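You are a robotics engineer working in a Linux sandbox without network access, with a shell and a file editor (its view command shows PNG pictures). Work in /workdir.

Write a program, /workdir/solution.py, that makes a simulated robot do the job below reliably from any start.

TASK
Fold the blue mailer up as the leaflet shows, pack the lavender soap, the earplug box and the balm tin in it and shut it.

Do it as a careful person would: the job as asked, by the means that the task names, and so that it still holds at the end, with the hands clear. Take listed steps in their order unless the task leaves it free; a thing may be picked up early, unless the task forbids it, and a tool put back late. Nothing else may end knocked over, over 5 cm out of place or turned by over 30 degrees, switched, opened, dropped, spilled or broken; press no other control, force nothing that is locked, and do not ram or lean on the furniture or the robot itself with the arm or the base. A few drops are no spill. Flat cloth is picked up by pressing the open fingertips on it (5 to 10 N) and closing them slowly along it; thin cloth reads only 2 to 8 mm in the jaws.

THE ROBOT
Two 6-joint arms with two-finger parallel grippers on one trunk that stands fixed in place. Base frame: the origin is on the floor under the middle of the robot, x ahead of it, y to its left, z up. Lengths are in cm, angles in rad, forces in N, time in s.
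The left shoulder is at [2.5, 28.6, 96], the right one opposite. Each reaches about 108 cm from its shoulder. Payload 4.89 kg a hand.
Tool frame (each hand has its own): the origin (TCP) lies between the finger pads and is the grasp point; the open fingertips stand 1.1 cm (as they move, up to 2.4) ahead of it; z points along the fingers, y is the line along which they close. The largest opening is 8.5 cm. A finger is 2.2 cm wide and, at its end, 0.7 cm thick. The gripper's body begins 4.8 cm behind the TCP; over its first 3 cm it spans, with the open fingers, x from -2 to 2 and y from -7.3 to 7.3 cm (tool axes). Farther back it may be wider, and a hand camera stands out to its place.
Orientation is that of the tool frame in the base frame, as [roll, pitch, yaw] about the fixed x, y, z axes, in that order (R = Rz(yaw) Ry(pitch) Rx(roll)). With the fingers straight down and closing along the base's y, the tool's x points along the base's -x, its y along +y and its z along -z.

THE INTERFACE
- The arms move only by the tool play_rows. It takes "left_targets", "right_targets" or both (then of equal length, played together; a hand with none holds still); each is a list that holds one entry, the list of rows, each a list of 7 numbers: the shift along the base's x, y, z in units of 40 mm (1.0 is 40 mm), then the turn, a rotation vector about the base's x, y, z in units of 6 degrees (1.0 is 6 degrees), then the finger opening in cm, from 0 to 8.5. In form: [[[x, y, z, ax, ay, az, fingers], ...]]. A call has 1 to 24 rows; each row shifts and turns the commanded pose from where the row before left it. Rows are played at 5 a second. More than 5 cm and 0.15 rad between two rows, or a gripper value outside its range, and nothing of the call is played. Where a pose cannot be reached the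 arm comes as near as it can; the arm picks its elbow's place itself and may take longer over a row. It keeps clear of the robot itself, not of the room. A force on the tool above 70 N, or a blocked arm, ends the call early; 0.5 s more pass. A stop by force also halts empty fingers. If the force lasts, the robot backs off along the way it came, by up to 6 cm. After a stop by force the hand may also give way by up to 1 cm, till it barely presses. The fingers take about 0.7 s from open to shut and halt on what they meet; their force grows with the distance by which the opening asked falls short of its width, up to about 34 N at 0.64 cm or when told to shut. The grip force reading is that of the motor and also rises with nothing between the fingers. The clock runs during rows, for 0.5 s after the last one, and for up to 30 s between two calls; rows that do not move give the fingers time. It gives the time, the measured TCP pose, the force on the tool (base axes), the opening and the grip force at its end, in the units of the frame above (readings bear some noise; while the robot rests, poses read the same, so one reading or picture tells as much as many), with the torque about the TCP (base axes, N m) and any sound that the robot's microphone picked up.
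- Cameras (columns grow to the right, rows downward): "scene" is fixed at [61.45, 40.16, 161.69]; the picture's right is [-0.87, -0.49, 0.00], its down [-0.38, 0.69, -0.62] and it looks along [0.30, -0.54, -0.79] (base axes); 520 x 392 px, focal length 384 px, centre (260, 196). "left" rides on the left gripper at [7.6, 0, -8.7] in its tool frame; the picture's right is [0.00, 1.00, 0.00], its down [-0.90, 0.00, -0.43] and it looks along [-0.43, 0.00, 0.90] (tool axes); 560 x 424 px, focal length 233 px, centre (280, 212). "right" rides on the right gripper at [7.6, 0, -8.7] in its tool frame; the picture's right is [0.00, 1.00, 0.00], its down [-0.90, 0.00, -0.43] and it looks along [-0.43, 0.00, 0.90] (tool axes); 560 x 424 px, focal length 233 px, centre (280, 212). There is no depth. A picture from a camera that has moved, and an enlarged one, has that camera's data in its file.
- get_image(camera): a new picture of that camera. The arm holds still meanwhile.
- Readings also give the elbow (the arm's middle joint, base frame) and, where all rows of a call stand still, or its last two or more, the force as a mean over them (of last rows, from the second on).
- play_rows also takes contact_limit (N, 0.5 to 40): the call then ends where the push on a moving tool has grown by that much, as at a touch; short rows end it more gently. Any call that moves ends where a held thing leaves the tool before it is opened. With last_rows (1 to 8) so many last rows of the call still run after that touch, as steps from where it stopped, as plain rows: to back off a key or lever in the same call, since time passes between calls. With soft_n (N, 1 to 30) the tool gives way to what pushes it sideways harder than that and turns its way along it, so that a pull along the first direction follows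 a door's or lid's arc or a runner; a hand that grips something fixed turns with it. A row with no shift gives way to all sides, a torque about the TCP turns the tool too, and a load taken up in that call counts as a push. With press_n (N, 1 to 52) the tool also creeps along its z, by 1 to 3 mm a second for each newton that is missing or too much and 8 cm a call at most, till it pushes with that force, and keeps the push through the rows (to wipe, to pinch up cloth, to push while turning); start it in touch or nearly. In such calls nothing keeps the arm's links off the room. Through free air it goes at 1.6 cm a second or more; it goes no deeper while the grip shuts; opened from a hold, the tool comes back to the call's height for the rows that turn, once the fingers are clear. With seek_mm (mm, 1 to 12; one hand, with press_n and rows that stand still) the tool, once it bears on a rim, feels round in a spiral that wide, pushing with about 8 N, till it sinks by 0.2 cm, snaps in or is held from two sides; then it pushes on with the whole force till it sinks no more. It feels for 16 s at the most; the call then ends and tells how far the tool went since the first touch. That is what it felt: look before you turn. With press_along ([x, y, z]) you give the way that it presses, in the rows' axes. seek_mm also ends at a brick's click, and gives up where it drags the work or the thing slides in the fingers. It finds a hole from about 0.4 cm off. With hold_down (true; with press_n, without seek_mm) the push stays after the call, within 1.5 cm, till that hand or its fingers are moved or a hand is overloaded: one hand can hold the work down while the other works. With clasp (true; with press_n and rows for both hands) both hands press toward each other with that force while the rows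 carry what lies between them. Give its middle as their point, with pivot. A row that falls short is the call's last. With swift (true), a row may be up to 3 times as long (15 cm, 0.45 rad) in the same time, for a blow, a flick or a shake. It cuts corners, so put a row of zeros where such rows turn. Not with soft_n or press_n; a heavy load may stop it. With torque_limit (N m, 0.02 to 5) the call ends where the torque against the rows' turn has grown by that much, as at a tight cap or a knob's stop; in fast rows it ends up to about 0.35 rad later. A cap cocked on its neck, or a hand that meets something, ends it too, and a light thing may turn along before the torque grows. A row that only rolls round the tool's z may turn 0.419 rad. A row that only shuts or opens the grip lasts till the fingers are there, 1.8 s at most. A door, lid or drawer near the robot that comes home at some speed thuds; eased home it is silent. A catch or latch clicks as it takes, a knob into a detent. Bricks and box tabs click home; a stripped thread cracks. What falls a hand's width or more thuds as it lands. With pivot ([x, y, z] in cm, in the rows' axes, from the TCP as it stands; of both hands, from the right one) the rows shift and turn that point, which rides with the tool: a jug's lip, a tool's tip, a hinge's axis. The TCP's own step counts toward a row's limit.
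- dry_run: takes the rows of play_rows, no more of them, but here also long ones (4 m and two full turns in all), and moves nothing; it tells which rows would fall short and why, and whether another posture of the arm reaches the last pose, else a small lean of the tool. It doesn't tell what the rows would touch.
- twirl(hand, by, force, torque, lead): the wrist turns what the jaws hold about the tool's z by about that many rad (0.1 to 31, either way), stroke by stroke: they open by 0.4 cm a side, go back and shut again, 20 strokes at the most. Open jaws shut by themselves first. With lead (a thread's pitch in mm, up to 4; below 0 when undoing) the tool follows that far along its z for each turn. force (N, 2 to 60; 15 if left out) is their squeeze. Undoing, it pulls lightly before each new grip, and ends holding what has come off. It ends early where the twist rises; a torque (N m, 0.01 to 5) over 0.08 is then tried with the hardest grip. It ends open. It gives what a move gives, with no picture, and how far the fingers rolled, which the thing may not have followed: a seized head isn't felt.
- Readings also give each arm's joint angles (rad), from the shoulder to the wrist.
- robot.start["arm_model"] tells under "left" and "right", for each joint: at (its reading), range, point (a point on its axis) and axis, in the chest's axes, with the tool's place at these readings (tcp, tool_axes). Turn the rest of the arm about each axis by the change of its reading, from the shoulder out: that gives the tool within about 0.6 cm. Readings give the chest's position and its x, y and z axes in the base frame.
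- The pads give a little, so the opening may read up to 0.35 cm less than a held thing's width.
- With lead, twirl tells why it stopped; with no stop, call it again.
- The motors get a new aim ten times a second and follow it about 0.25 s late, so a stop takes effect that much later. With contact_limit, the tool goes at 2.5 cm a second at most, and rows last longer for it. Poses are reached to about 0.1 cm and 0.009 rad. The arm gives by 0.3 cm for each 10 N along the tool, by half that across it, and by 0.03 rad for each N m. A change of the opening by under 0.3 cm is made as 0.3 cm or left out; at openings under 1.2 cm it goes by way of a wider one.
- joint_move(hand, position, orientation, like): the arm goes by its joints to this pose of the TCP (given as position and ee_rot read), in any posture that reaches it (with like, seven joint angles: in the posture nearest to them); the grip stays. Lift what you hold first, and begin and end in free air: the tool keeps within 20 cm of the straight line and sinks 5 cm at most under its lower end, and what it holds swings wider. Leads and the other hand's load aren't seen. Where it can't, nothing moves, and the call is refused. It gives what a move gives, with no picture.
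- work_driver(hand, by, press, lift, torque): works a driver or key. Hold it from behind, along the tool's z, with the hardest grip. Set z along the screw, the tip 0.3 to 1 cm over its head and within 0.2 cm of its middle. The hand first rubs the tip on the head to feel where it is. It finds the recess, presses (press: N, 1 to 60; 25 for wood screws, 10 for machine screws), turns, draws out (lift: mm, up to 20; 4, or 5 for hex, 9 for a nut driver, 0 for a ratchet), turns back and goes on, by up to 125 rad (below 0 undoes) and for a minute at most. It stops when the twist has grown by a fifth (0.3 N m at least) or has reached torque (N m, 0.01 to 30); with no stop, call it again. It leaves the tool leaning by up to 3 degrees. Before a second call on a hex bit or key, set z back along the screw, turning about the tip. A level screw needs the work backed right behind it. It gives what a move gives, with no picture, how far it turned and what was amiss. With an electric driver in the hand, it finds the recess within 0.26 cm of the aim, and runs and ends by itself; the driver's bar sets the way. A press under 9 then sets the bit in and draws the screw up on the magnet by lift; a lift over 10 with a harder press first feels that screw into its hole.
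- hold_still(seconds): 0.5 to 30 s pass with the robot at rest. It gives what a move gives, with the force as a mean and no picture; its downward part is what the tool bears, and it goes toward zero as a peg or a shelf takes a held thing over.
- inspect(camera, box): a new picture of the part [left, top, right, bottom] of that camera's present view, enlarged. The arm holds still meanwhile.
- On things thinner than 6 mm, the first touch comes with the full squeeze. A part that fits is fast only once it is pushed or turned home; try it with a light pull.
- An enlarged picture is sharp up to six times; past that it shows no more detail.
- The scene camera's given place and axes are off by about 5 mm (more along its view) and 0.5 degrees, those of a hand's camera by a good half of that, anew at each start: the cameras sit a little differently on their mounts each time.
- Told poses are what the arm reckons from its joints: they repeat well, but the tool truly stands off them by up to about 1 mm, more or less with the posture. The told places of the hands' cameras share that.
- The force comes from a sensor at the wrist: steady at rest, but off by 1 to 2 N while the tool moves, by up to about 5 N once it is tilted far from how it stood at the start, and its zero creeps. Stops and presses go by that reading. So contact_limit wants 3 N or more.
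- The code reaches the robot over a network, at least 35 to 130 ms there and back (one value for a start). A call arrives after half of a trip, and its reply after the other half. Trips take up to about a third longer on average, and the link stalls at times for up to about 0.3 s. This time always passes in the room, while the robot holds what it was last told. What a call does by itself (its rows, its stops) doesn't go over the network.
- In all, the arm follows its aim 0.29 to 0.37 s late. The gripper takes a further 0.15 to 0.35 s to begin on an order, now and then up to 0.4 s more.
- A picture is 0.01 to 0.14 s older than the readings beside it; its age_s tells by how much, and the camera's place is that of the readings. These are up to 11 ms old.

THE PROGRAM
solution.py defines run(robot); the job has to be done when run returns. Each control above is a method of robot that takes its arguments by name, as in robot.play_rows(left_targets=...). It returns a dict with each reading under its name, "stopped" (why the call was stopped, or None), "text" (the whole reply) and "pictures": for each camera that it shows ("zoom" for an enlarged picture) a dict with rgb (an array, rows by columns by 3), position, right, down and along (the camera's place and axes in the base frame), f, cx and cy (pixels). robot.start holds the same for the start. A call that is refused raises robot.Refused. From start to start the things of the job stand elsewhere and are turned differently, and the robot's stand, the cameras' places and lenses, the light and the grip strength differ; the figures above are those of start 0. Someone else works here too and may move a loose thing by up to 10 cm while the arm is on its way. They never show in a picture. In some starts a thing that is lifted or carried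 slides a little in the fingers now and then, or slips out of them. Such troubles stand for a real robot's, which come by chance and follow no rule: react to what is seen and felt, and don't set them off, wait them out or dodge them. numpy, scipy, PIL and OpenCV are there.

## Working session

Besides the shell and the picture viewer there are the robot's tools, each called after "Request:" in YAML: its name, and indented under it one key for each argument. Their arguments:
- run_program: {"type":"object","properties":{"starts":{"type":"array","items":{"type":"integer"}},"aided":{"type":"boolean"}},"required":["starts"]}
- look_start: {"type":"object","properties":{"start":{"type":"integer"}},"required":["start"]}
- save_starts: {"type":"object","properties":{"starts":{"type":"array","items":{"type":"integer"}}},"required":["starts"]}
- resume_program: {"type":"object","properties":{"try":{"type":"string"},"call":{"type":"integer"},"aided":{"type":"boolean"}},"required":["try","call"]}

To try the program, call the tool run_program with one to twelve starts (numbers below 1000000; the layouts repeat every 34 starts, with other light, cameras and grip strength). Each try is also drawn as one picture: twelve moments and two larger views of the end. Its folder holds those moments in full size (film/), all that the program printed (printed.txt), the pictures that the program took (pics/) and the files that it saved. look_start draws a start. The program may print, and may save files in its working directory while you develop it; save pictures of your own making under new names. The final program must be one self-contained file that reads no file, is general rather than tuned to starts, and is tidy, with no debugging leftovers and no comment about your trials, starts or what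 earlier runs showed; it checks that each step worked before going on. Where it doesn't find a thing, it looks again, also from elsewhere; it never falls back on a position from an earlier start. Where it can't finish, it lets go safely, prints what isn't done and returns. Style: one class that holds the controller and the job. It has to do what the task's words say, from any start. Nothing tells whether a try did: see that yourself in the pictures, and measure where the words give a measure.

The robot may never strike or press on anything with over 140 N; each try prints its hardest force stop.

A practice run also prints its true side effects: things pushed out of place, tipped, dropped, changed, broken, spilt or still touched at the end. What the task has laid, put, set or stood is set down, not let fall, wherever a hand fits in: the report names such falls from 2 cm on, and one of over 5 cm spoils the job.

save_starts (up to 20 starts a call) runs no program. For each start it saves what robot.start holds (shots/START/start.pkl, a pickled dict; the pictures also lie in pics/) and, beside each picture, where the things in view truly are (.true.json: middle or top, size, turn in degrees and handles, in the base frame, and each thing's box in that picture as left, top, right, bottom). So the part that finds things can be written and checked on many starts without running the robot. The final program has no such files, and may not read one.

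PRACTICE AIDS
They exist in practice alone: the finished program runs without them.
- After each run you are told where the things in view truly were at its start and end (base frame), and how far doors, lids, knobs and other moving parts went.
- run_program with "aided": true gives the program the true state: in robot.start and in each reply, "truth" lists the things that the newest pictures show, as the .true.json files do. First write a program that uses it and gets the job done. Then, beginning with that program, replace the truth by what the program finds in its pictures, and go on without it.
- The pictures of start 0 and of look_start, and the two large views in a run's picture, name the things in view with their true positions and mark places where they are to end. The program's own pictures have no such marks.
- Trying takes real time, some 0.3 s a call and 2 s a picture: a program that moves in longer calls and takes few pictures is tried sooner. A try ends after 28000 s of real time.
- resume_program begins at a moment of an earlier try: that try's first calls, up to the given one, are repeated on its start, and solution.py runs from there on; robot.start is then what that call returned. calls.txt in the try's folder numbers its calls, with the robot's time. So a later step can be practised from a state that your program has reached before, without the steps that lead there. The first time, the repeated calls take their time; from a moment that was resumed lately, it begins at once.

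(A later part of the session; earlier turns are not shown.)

View /workdir/view/sheet0.png

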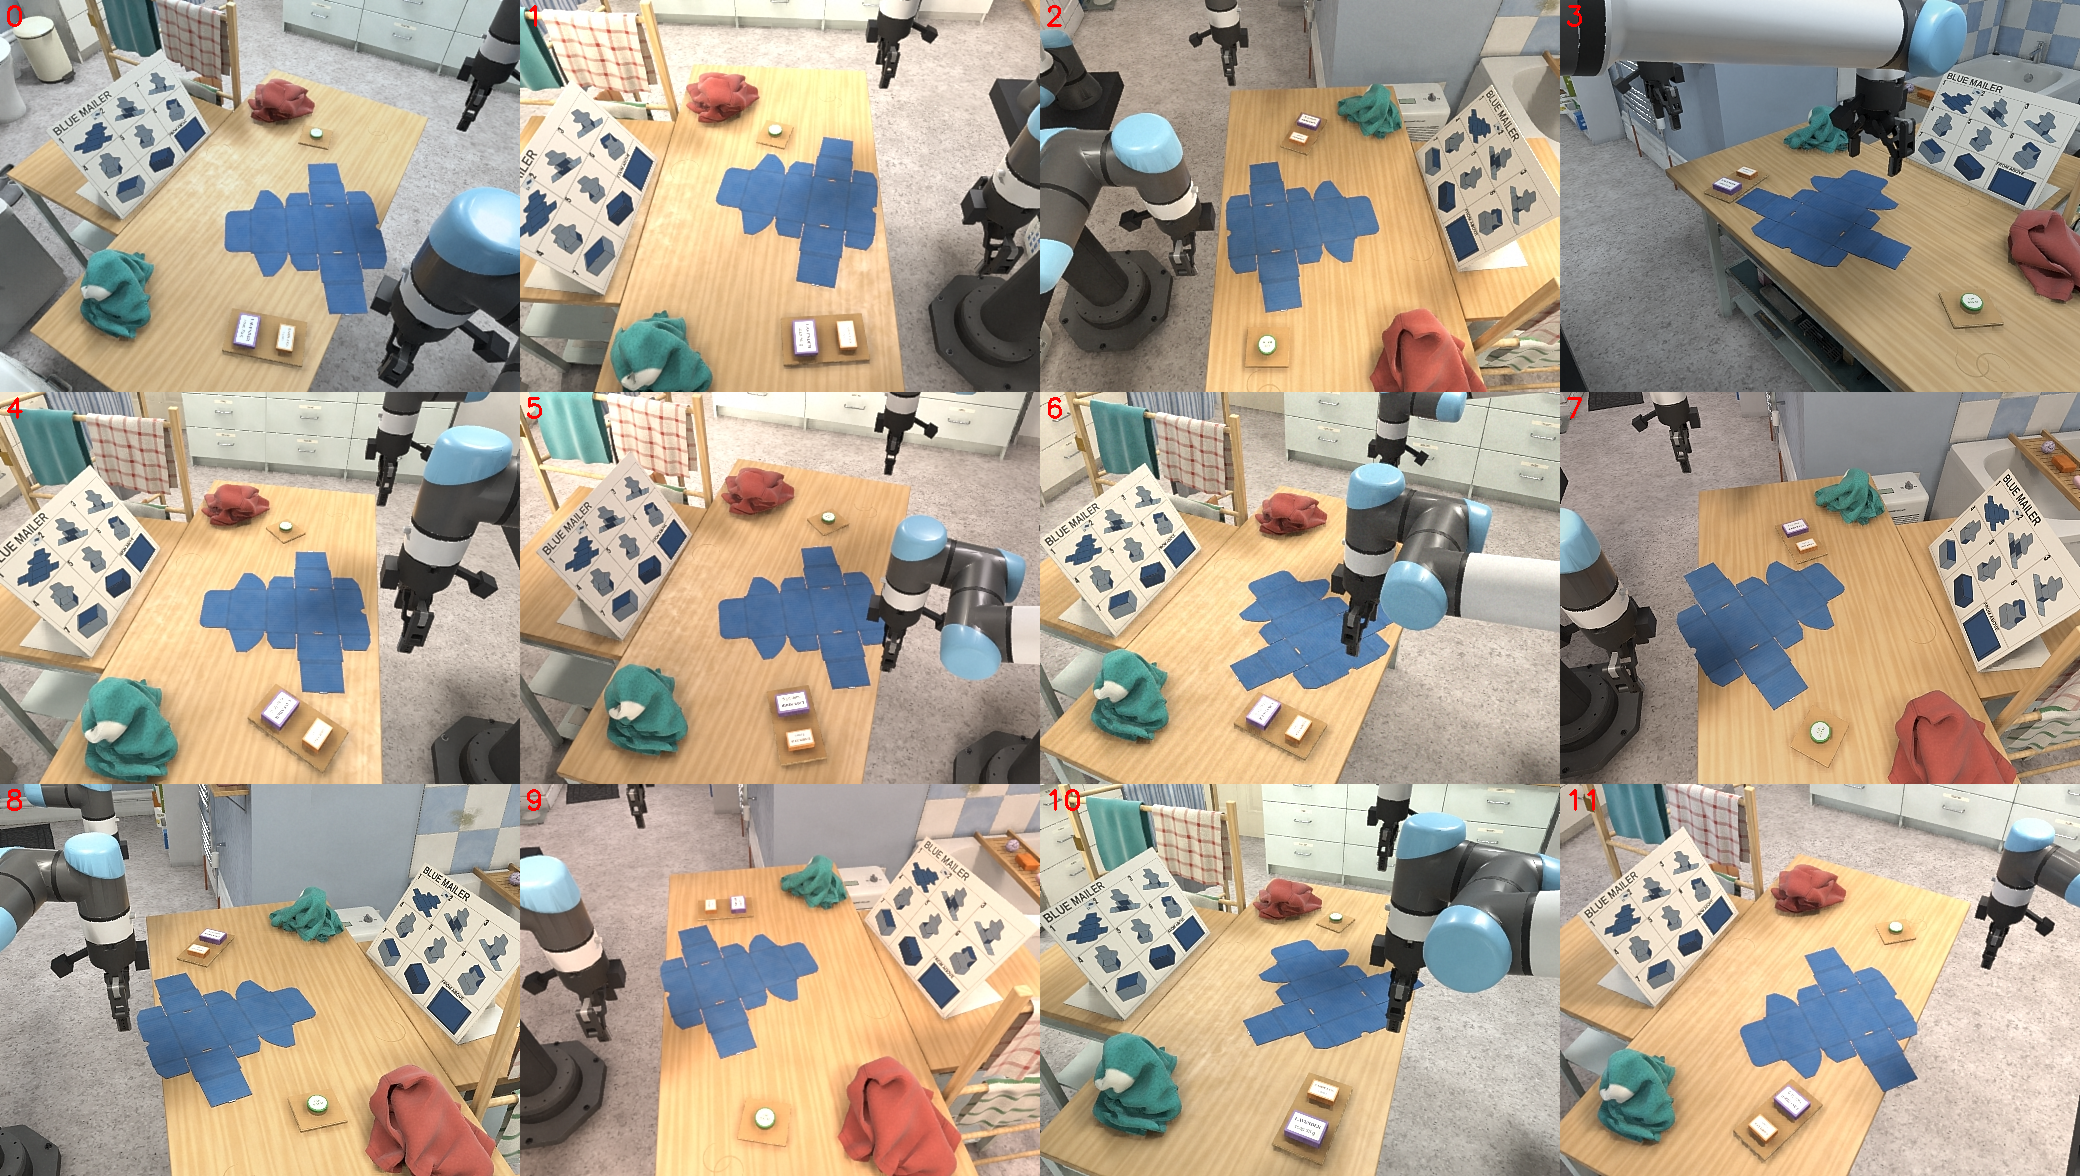

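View /workdir/view/sheet1.png

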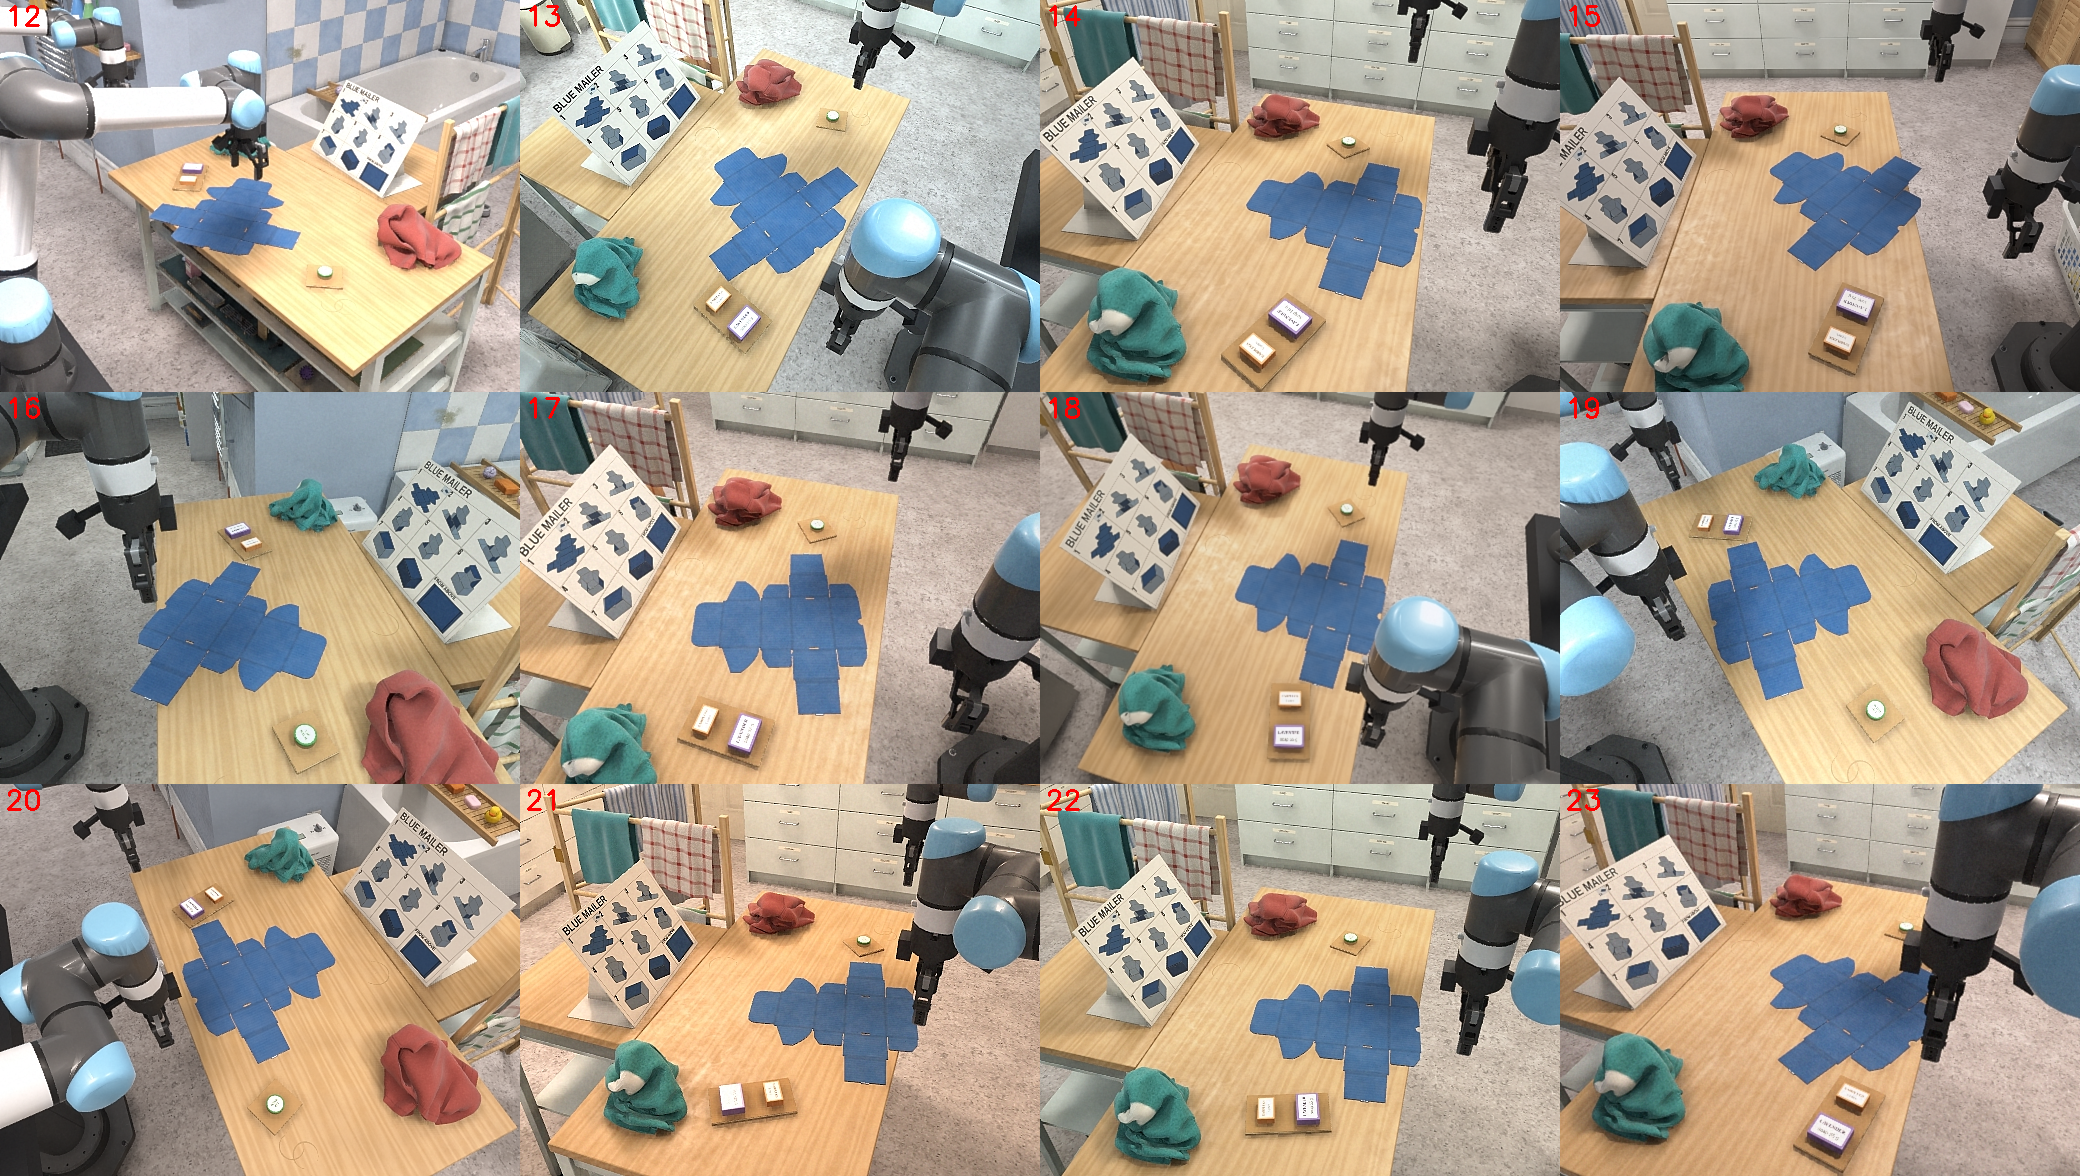

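View /workdir/view/sheet2.png

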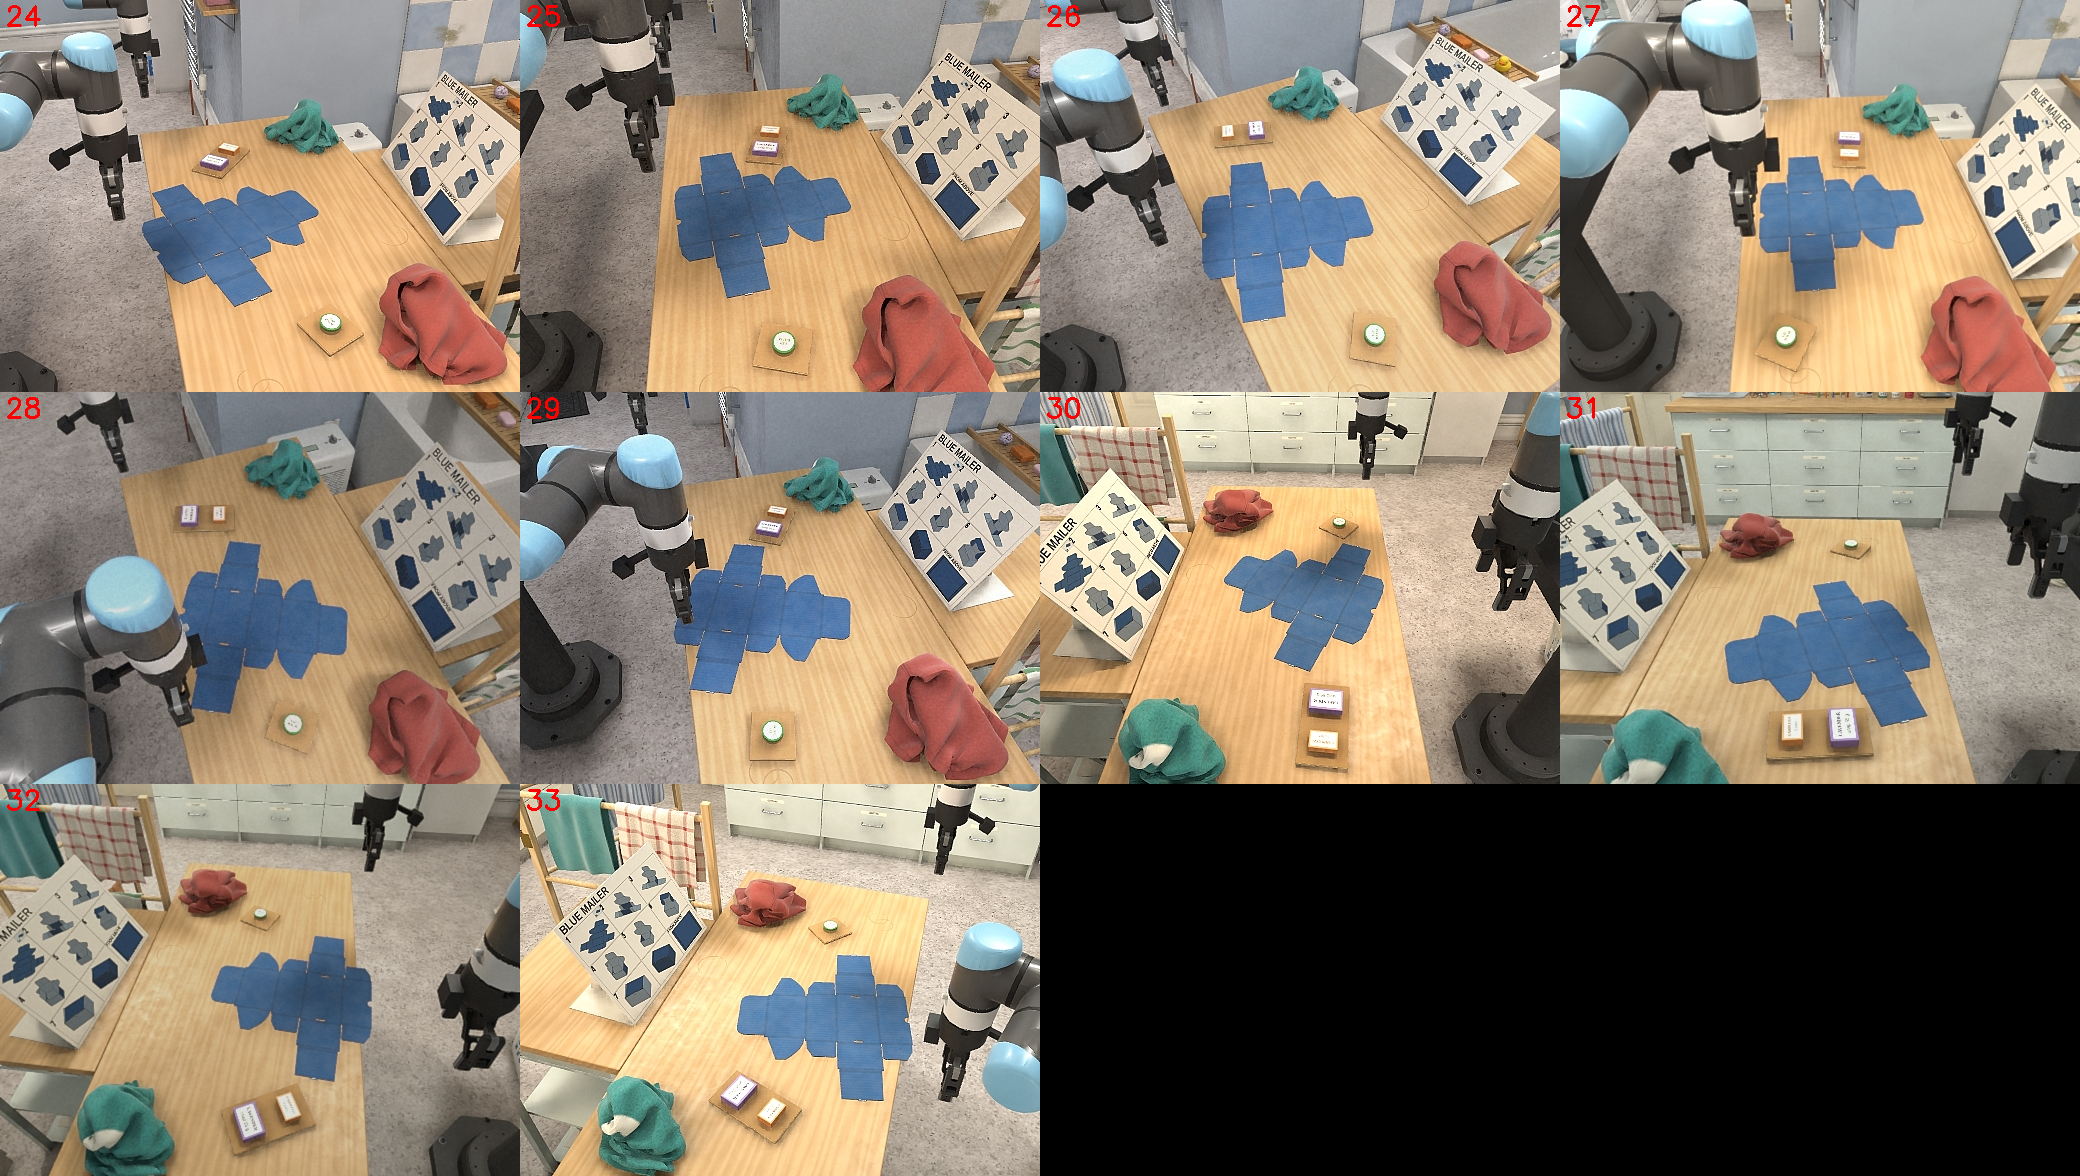

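```bash
cd /workdir && cat > solution.py <<'EOF'
import numpy as np, json
from scipy.spatial.transform import Rotation as Rot
def run(robot):
    st=robot.start
    print(json.dumps(st.get('truth'))[:6000])
    print([m for m in dir(robot) if not m.startswith('_')])
    r=robot.inspect(camera='scene',box=[340,20,510,190])
    print(r['text'])
    r=robot.joint_move(hand='left',position=[85,0,105],orientation=list(Rot.from_matrix(Rot.from_euler('y',-30,degrees=True).as_matrix()@np.diag([-1,1,-1.])).as_euler('xyz')))
    print(r['text'])
    r=robot.get_image(camera='left')
    r=robot.get_image(camera='scene')
    r=robot.inspect(camera='left',box=[200,200,360,340])
    r=robot.joint_move(hand='left',position=[85,-2,100],orientation=list(Rot.from_matrix(Rot.from_euler('y',25,degrees=True).as_matrix()@np.diag([-1,1,-1.])).as_euler('xyz')))
    print(r['text'])
    r=robot.get_image(camera='left')
    print(json.dumps(r.get('truth')))
    r=robot.get_image(camera='scene')
EOF
```

```text
(no output)
```

Request:
run_program:
  starts: [20]
  aided: true

```text
start 20: the program crashed; ended at 2 s after 6 calls; force stops 0; side effects: none; picture: runs/003_start20/film.png
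truly, at the start (base frame, cm): blue mailer middle [73.8, -1.8, 74.1], turned -88.0 degrees; lavender soap middle [71.4, 28.8, 75.8], turned -73.0 degrees; blue mailer inside top [74.2, -1.8, 74.3], turned -88.0 degrees; earplug box middle [79.9, 31.3, 75.7], turned -73.0 degrees; balm tin middle [69.3, -37.4, 75.7], turned -158.0 degrees; blue mailer right front ear middle [65.3, -12.3, 74.1], turned to -0.0 degrees (shut 90.0, open 0.0); blue mailer left inner wall middle [73.3, 18.6, 74.2], turned to -0.0 degrees (shut 90.0, open 0.0); blue mailer front wall middle [64.9, -2.1, 74.1], turned to 0.0 degrees (shut 90.0, open 0.0); long cork mat middle [75.5, 29.9, 74.4], turned 17.0 degrees; blue mailer right wall top middle [74.3, -18.2, 74.1], turned to 0.0 degrees (shut 90.0, open 0.0); blue mailer left front ear middle [64.7, 8.2, 74.1], turned to -0.0 degrees (shut 90.0, open 0.0); blue mailer right inner wall middle [74.4, -22.3, 74.1], turned to 0.0 degrees (shut 90.0, open 0.0); blue mailer left wall top middle [73.4, 14.5, 74.2], turned to 0.0 degrees (shut 90.0, open 0.0); blue mailer right outer wall middle [74.2, -14.0, 74.1], turned to -0.0 degrees (shut 90.0, open 0.0); small cork mat middle [69.3, -37.4, 74.4], turned -68.0 degrees; blue mailer left outer wall middle [73.5, 10.4, 74.2], turned to 0.0 degrees (shut 90.0, open 0.0)
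truly, at the end (base frame, cm): blue mailer middle [73.8, -1.8, 74.1], turned -88.0 degrees; lavender soap middle [71.4, 28.8, 75.8], turned -73.0 degrees; blue mailer inside top [74.2, -1.8, 74.3], turned -88.0 degrees; earplug box middle [79.9, 31.3, 75.7], turned -73.0 degrees; balm tin middle [69.3, -37.4, 75.7], turned -158.0 degrees; blue mailer right front ear middle [65.3, -12.3, 74.1], turned to -0.0 degrees (shut 90.0, open 0.0); blue mailer back wall middle [82.9, -1.6, 74.1], turned to -0.0 degrees (shut 90.0, open 0.0); blue mailer lid middle [91.7, -1.4, 74.1], turned to -0.0 degrees (shut 90.0, open 0.0); blue mailer left back ear middle [82.4, 8.7, 74.1], turned to 0.0 degrees (shut 90.0, open 0.0); blue mailer left lid wing middle [91.3, 8.7, 74.1], turned to 0.0 degrees (shut 90.0, open 0.0); blue mailer right back ear middle [83.0, -11.9, 74.1], turned to -0.0 degrees (shut 90.0, open 0.0); blue mailer right lid wing middle [91.8, -11.4, 74.1], turned to 0.0 degrees (shut 90.0, open 0.0); blue mailer tuck flap middle [100.1, -1.1, 74.1], turned to -0.0 degrees (shut 90.0, open 0.0); blue mailer left outer wall middle [73.5, 10.4, 74.2], turned to 0.0 degrees (shut 90.0, open 0.0); blue mailer front wall middle [64.9, -2.1, 74.1], turned to 0.0 degrees (shut 90.0, open 0.0); blue mailer right wall top middle [74.3, -18.2, 74.1], turned to 0.0 degrees (shut 90.0, open 0.0)
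truly, parts that move: blue mailer right front ear turns from 90 (shut) to 0 (open) degrees: -0 at the start, -0 to -0 on the way, -0 at the end; blue mailer left inner wall turns from 90 (shut) to 0 (open) degrees: -0 at the start, -0 to -0 on the way, -0 at the end; blue mailer front wall turns from 90 (shut) to 0 (open) degrees: 0 at the start, 0 to 0 on the way, 0 at the end; blue mailer right wall top turns from 90 (shut) to 0 (open) degrees: 0 at the start, 0 to 0 on the way, 0 at the end; blue mailer left front ear turns from 90 (shut) to 0 (open) degrees: -0 at the start, -0 to -0 on the way, -0 at the end; blue mailer right inner wall turns from 90 (shut) to 0 (open) degrees: 0 at the start, 0 to 0 on the way, 0 at the end; blue mailer left wall top turns from 90 (shut) to 0 (open) degrees: 0 at the start, 0 to 0 on the way, 0 at the end; blue mailer right outer wall turns from 90 (shut) to 0 (open) degrees: -0 at the start, -0 to -0 on the way, -0 at the end
1, 9.9, 74.1]], "moves": "turns", "axis": [1.0, 0.03, 0.0], "pivot": [64.6, 5.9, 74.1], "now": -0.0, "shut_open": [90.0, 0.0]}, {"name": "blue mailer right inner wall", "centre": [74.4, -22.3, 74.1], "handles": [[74.5, -25.3, 74.1]], "moves": "turns", "axis": [-1.0, -0.03, 0.0], "pivot": [74.3, -18.5, 74.1], "now": 0.0, "shut_open": [90.0, 0.0]}, {"name": "blue mailer left wall top", "centre": [73.4, 14.5, 74.2], "moves": "turns", "axis": [1.0, 0.03, 0.0], "pivot": [73.4, 14.2, 74.2], "now": 0.0, "shut_open": [90.0, 0.0]}, {"name": "blue mailer right outer wall", "centre": [74.2, -14.0, 74.1], "moves": "turns", "axis": [-1.0, -0.03, 0.0], "pivot": [74.1, -10.2, 74.1], "now": -0.0, "shut_open": [90.0, 0.0]}, {"name": "small cork mat", "centre": [69.3, -37.4, 74.4], "size": [9.0, 10.0, 0.9], "yaw": -68.0, "tilt":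 0, "foot_top_z": [74.0, 74.9]}, {"name": "blue mailer left outer wall", "centre": [73.5, 10.4, 74.2], "moves": "turns", "axis": [1.0, 0.03, 0.0], "pivot": [73.6, 6.5, 74.1], "now": 0.0, "shut_open": [90.0, 0.0]}]
['Refused', 'start']
2.31 times; it has an f, cx and cy of its own
t: 2.0
left_position: [84.97, 0.02, 104.89]
left_ee_rot: [3.142, 0.518, -3.141]
left_ft_force: [-1.8, 1.0, 0.4]
left_torque: [-0.15, -0.23, -0.07]
left_gripper_width: 8.52
left_grip_force: 0.0
left_joint angles: [0.389, 0.787, 0.0, 0.904, 2.178, 1.759, 0.342]
left_elbow: [33.62, 29.89, 125.99]
right_position: [52.53, -19.7, 101.3]
right_ee_rot: [3.14, 0.0, -3.14]
right_ft_force: [0.4, 0.2, -0.1]
right_torque: [-0.02, 0.05, -0.01]
right_gripper_width: 8.52
right_grip_force: 0.0
right_joint angles: [0.183, 0.066, 0.0, 1.84, 1.906, 1.569, 0.182]
right_elbow: [8.59, -40.81, 138.39]
chest position: [0.0, -0.01, 96.01]
chest axes: [[1.0, -0.0003, 0.0], [0.0003, 1.0, 0.0], [0.0, 0.0, 1.0]]
Traceback (most recent call last):
  File "solution.py", line 14, in run
    r=robot.joint_move(hand='left',position=[85,-2,100],orientation=list(Rot.from_matrix(Rot.from_euler('y',25,degrees=True).as_matrix()@np.diag([-1,1,-1.])).as_euler('xyz')))
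Refused: it found no way there; nothing moved
```

```bash
cd /workdir && ls -R runs; cat runs/003_start20/calls.txt; cat runs/003_start20/printed.txt | head -c 7000
```

```text
runs:
003_start20

runs/003_start20:
calls.txt
film
film.png
pics
printed.txt
solution.py

runs/003_start20/film:
00_0s.png
01_0s.png
02_0s.png
03_2s.png
04_2s.png
05_2s.png
06_2s.png
07_2s.png
08_2s.png
09_2s.png
10_2s.png
11_2s.png

runs/003_start20/pics:
000_left.json
000_left.png
000_right.json
000_right.png
000_scene.json
000_scene.png
001_zoom.json
001_zoom.png
003_left.json
003_left.png
004_scene.json
004_scene.png
005_zoom.json
005_zoom.png
1 0.1 s inspect
2 2.0 s joint_move
3 2.1 s get_image
4 2.2 s get_image
5 2.3 s inspect
[{"name": "blue mailer", "centre": [73.8, -1.8, 74.1], "size": [16.6, 10.3, 0.3], "yaw": -88.0, "tilt": 0, "foot_top_z": [74.0, 74.3]}, {"name": "lavender soap", "centre": [71.4, 28.8, 75.8], "size": [7.0, 4.8, 1.8], "yaw": -73.0, "tilt": 0, "foot_top_z": [74.9, 76.7]}, {"name": "blue mailer inside", "top": [74.2, -1.8, 74.3], "size": [12.2, 7.6], "yaw": -88.0}, {"name": "earplug box", "centre": [79.9, 31.3, 75.7], "size": [5.6, 3.6, 1.7], "yaw": -73.0, "tilt": 0, "foot_top_z": [74.9, 76.6]}, {"name": "balm tin", "centre": [69.3, -37.4, 75.7], "size": [4.3, 4.2, 1.7], "yaw": -158.0, "tilt": 0, "foot_top_z": [74.9, 76.6]}, {"name": "blue mailer right front ear", "centre": [65.3, -12.3, 74.1], "handles": [[65.7, -14.0, 74.1]], "moves": "turns", "axis": [-1.0, -0.03, 0.0], "pivot": [65.0, -10.1, 74.1], "now": -0.0, "shut_open": [90.0, 0.0]}, {"name": "blue mailer left inner wall", "centre": [73.3, 18.6, 74.2], "handles": [[73.2, 21.7, 74.2]], "moves": "turns", "axis": [1.0, 0.03, 0.0], "pivot": [73.4, 14.9, 74.2], "now": -0.0, "shut_open": [90.0, 0.0]}, {"name": "blue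 mailer front wall", "centre": [64.9, -2.1, 74.1], "moves": "turns", "axis": [-0.03, 1.0, 0.0], "pivot": [68.7, -2.0, 74.1], "now": 0.0, "shut_open": [90.0, 0.0]}, {"name": "long cork mat", "centre": [75.5, 29.9, 74.4], "size": [18.0, 10.0, 0.9], "yaw": 17.0, "tilt": 0, "foot_top_z": [74.0, 74.9]}, {"name": "blue mailer right wall top", "centre": [74.3, -18.2, 74.1], "moves": "turns", "axis": [-1.0, -0.03, 0.0], "pivot": [74.3, -17.9, 74.1], "now": 0.0, "shut_open": [90.0, 0.0]}, {"name": "blue mailer left front ear", "centre": [64.7, 8.2, 74.1], "handles": [[65.1, 9.9, 74.1]], "moves": "turns", "axis": [1.0, 0.03, 0.0], "pivot": [64.6, 5.9, 74.1], "now": -0.0, "shut_open": [90.0, 0.0]}, {"name": "blue mailer right inner wall", "centre": [74.4, -22.3, 74.1], "handles": [[74.5, -25.3, 74.1]], "moves": "turns", "axis": [-1.0, -0.03, 0.0], "pivot": [74.3, -18.5, 74.1], "now": 0.0, "shut_open": [90.0, 0.0]}, {"name": "blue mailer left wall top", "centre": [73.4, 14.5, 74.2], "moves": "turns", "axis": [1.0, 0.03, 0.0], "pivot": [73.4, 14.2, 74.2], "now": 0.0, "shut_open": [90.0, 0.0]}, {"name": "blue mailer right outer wall", "centre": [74.2, -14.0, 74.1], "moves": "turns", "axis": [-1.0, -0.03, 0.0], "pivot": [74.1, -10.2, 74.1], "now": -0.0, "shut_open": [90.0, 0.0]}, {"name": "small cork mat", "centre": [69.3, -37.4, 74.4], "size": [9.0, 10.0, 0.9], "yaw": -68.0, "tilt": 0, "foot_top_z": [74.0, 74.9]}, {"name": "blue mailer left outer wall", "centre": [73.5, 10.4, 74.2], "moves": "turns", "axis": [1.0, 0.03, 0.0], "pivot": [73.6, 6.5, 74.1], "now": 0.0, "shut_open": [90.0, 0.0]}]
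['Refused', 'start']
2.31 times; it has an f, cx and cy of its own
t: 2.0
left_position: [84.97, 0.02, 104.89]
left_ee_rot: [3.142, 0.518, -3.141]
left_ft_force: [-1.8, 1.0, 0.4]
left_torque: [-0.15, -0.23, -0.07]
left_gripper_width: 8.52
left_grip_force: 0.0
left_joint angles: [0.389, 0.787, 0.0, 0.904, 2.178, 1.759, 0.342]
left_elbow: [33.62, 29.89, 125.99]
right_position: [52.53, -19.7, 101.3]
right_ee_rot: [3.14, 0.0, -3.14]
right_ft_force: [0.4, 0.2, -0.1]
right_torque: [-0.02, 0.05, -0.01]
right_gripper_width: 8.52
right_grip_force: 0.0
right_joint angles: [0.183, 0.066, 0.0, 1.84, 1.906, 1.569, 0.182]
right_elbow: [8.59, -40.81, 138.39]
chest position: [0.0, -0.01, 96.01]
chest axes: [[1.0, -0.0003, 0.0], [0.0003, 1.0, 0.0], [0.0, 0.0, 1.0]]
Traceback (most recent call last):
  File "solution.py", line 14, in run
    r=robot.joint_move(hand='left',position=[85,-2,100],orientation=list(Rot.from_matrix(Rot.from_euler('y',25,degrees=True).as_matrix()@np.diag([-1,1,-1.])).as_euler('xyz')))
Refused: it found no way there; nothing moved
```

View /workdir/runs/003_start20/film.png

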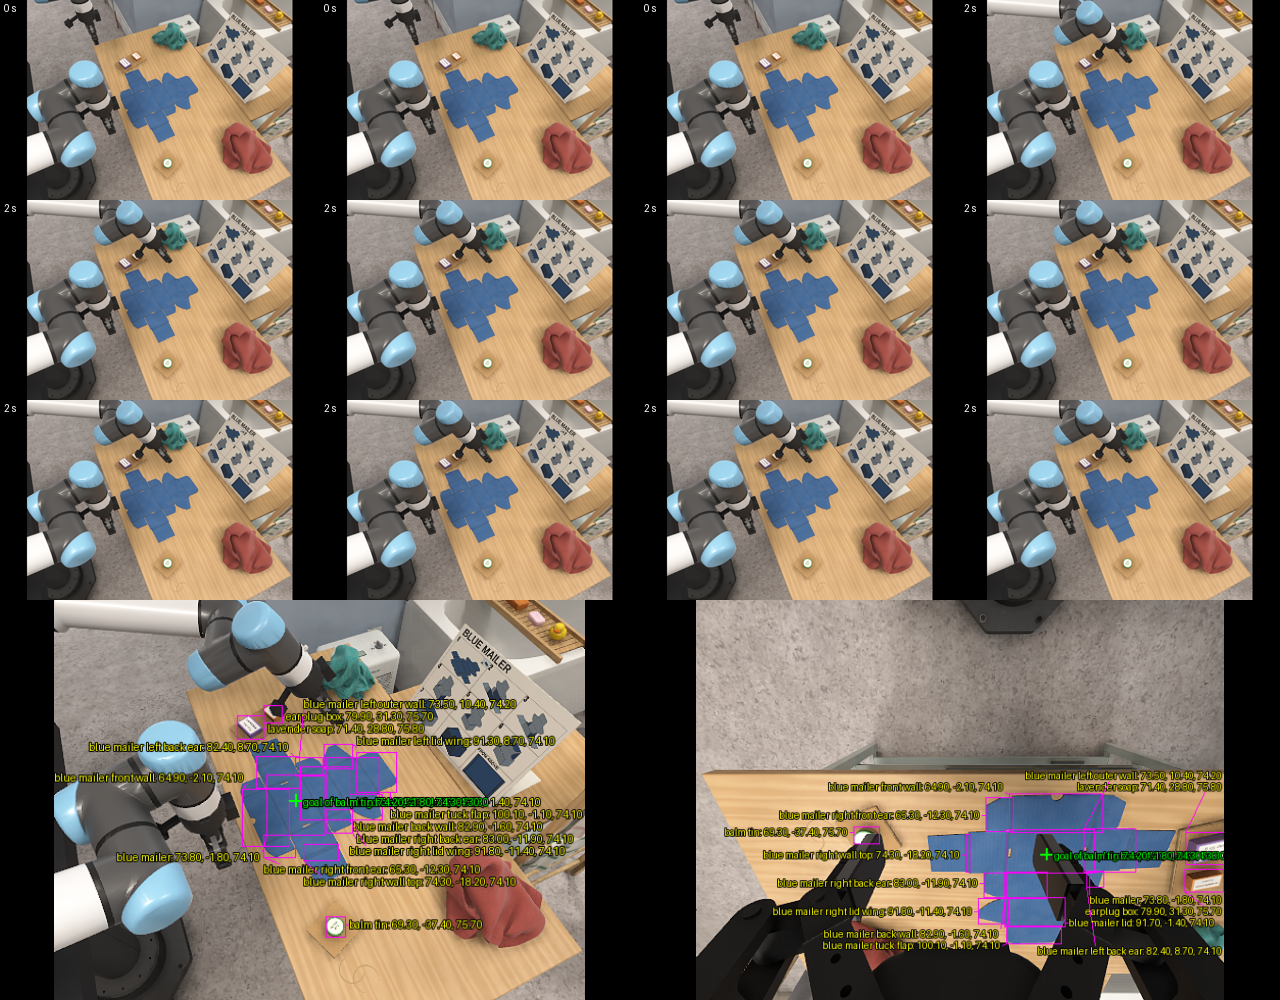

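View /workdir/runs/003_start20/pics/001_zoom.png

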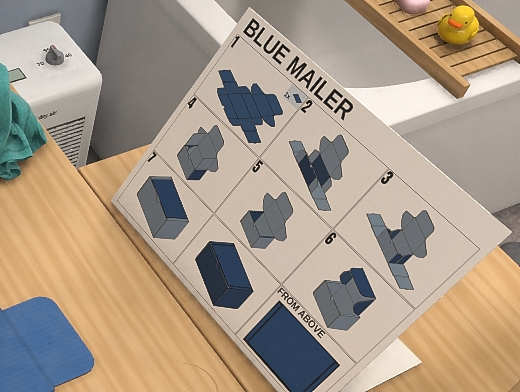

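View /workdir/runs/003_start20/pics/003_left.png

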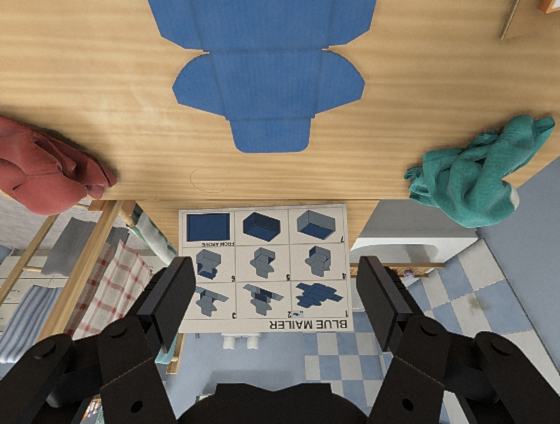

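```bash
cd /workdir && python3 -c "
import cv2
im=cv2.imread('runs/003_start20/pics/005_zoom.png'); print(im.shape)
cv2.imwrite('view/a.png',cv2.resize(im[::-1,::-1],None,fx=2,fy=2,interpolation=cv2.INTER_CUBIC))"
```

```text
(424, 560, 3)
```

View /workdir/view/a.png

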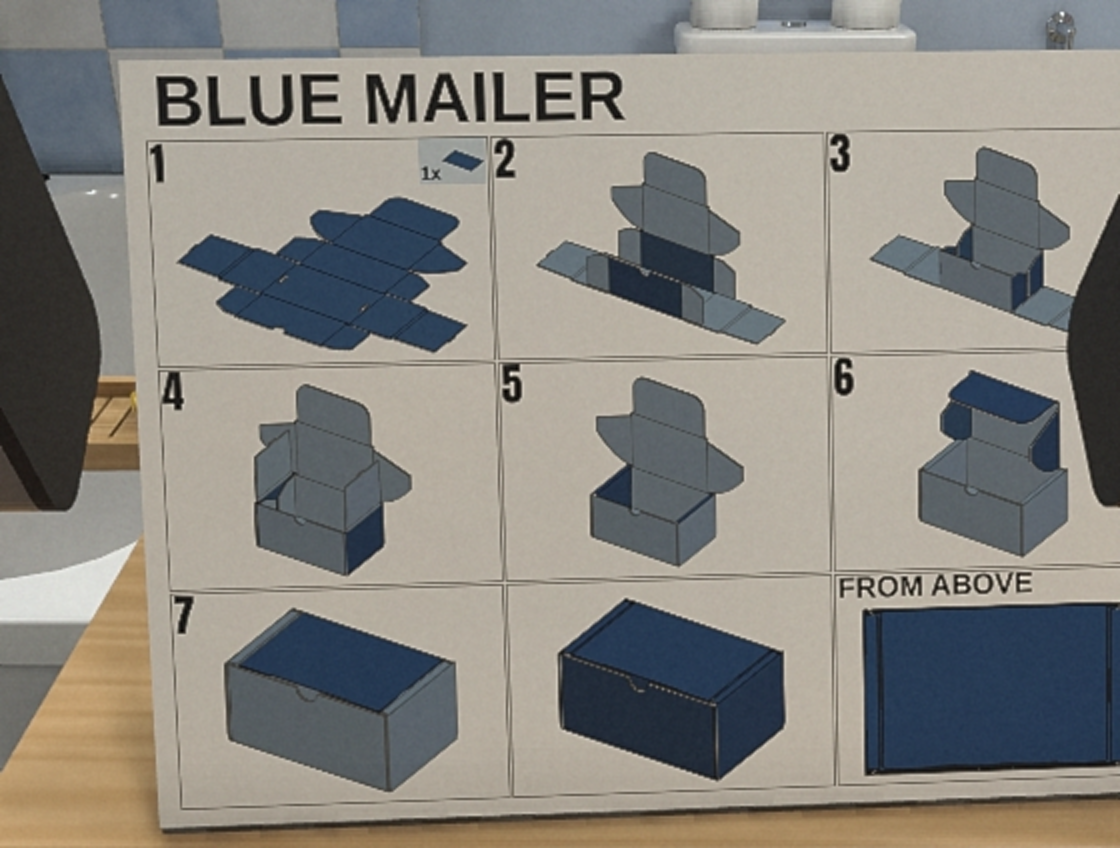

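```bash
cd /workdir && cat > dev/lib.py <<'EOF'
import numpy as np, json, cv2
from scipy.spatial.transform import Rotation as Rot
np.set_printoptions(precision=2, suppress=True, linewidth=160)
DOWN=np.diag([-1.,1.,-1.])
def rx(d): return Rot.from_euler('x',d,degrees=True).as_matrix()
def ry(d): return Rot.from_euler('y',d,degrees=True).as_matrix()
def rz(d): return Rot.from_euler('z',d,degrees=True).as_matrix()
def A(*a): return np.array(a,float)
class Rig:
    def __init__(s,robot):
        s.r=robot; s.last=robot.start; s.n=0
        s.cmd={h:s.pose(h) for h in('left','right')}
        s.grip={h:min(8.5,max(0,s.last[h+'_gripper_width'])) for h in('left','right')}
        s.truth={}; s.take(robot.start)
    def take(s,r):
        if 'left_position' in r: s.last=r
        for t in r.get('truth') or []: s.truth[t['name'].replace('blue mailer ','')]=t
        return r
    def call(s,name,**k):
        r=getattr(s.r,name)(**k); s.n+=1
        return s.take(r)
    def pose(s,h):
        return np.array(s.last[h+'_position'],float),Rot.from_euler('xyz',s.last[h+'_ee_rot']).as_matrix()
    def force(s,h): return np.array(s.last[h+'_ft_force'])
    def sync(s,h): s.cmd[h]=s.pose(h)
    def play(s,paths,step=3.0,turn=0.12,verbose=True,**opt):
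        """paths: hand -> list of (p,R,grip), equal lengths"""
        hs=list(paths); rows={h:[] for h in hs}; ends={h:[] for h in hs}
        cur={h:s.cmd[h] for h in hs}
        for i in range(len(paths[hs[0]])):
            d={}
            for h in hs:
                p,R,g=paths[h][i]
                p=cur[h][0] if p is None else np.array(p,float); R=cur[h][1] if R is None else R
                if g is not None: s.grip[h]=g
                d[h]=(p-cur[h][0],Rot.from_matrix(R@cur[h][1].T).as_rotvec(),p,R)
            n=max(1,*[int(np.ceil(max(np.linalg.norm(d[h][0])/step,np.linalg.norm(d[h][1])/turn)-1e-6)) for h in hs])
            for h in hs:
                for k in range(n):
                    rows[h].append([*map(float,d[h][0]/n/4),*map(float,np.degrees(d[h][1])/n/6),float(s.grip[h])])
                    ends[h].append((cur[h][0]+d[h][0]*(k+1)/n,Rot.from_rotvec(d[h][1]*(k+1)/n).as_matrix()@cur[h][1]))
                cur[h]=d[h][2:]
        N=len(rows[hs[0]])
        for a in range(0,N,24):
            r=s.call('play_rows',**{h+'_targets':[rows[h][a:a+24]] for h in hs},**opt)
            for h in hs: s.cmd[h]=ends[h][min(a+24,N)-1]
            if r['stopped']:
                for h in hs: s.sync(h)
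                break
        if verbose:
            for h in hs:
                p,R=s.pose(h)
                print(f'#{s.n} t={r["t"]} {h} p',p,'err',p-s.cmd[h][0],'rot %.1f'%np.degrees(Rot.from_matrix(R@s.cmd[h][1].T).magnitude()),'F',s.force(h),'w',r[h+'_gripper_width'],r[h+'_grip_force'],r['stopped'] or '',extra(r))
        return r
    def go(s,h,p=None,R=None,g=None,**k): return s.play({h:[(p,R,g)]},**k)
    def jm(s,h,p,R,**k):
        r=s.call('joint_move',hand=h,position=list(map(float,p)),orientation=list(map(float,Rot.from_matrix(R).as_euler('xyz'))),**k)
        s.sync(h); print(f'#{s.n} jm',h,s.pose(h)[0],r[h+'_joint angles'],r['stopped'] or ''); return r
    def pic(s,c): return s.call('get_image',camera=c)['pictures'][c]
    def zoom(s,c,box): return s.call('inspect',camera=c,box=[int(b) for b in box])['pictures']['zoom']
    def zoom_at(s,cam,c,P,rad):
        u,v=project(cam,P); z=(np.array(P)-cam['position'])@cam['along']; r=cam['f']*rad/z
        H,W=cam['rgb'].shape[:2]; w=min(r*W/H,W/2); r=min(r,H/2)
        u=np.clip(u,w,W-w); v=np.clip(v,r,H-r)
        return s.zoom(c,[u-w,v-r,u+w,v+r])
    def angles(s,r=None):
        T=(r or {}).get('truth') or s.truth.values()
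        return ', '.join(f"{t['name'].replace('blue mailer ','')} {t['now']:.0f}" for t in sorted(T,key=lambda t:t['name']) if 'now' in t)
def extra(r):
    keys=('t:','left_','right_','chest')
    return ' | '.join(l for l in r['text'].split('\n') if not l.startswith(keys))
def project(c,P):
    d=np.asarray(P,float)-c['position']; z=d@np.array(c['along'])
    return np.stack([c['cx']+c['f']*(d@np.array(c['right']))/z,c['cy']+c['f']*(d@np.array(c['down']))/z],-1)
EOF
cat > dev/mk.sh <<'EOF'
#!/bin/bash
cd /workdir; cat dev/lib.py - > solution.py
EOF
chmod +x dev/mk.sh
dev/mk.sh <<'EOF'
def run(robot):
    s=Rig(robot)
    s.go('right',A(50,-45,105))
    for x,y in [(66,4),(66,-8),(76,14),(76,-18),(84,4),(84,-8),(92,0)]:
        R=ry(-5 if x<90 else -15)@DOWN
        s.go('left',A(x,y,90),R)
        c=s.pic('left')
        s.zoom('left',[140,20,420,232])
        print(json.dumps([t for t in s.last.get('truth',[])])[:0])
    for n,t in s.truth.items(): print(n,t)
    s.go('left',A(60,20,100),DOWN,0)
    # look at the left gripper with the right camera
    s.go('right',A(60,-12,100),DOWN)
    s.jm('right',A(60,-5,103),rx(75)@rz(-90)@DOWN)
    s.pic('right'); s.pic('scene')
    s.zoom('right',[170,60,390,230])
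    s.go('left',R=rz(90)@DOWN)
    s.pic('right')
    s.zoom('right',[170,60,390,230])
    s.go('left',g=8.5)
    s.pic('right')
    s.zoom('right',[170,60,390,230])
EOF
```

```text
(no output)
```

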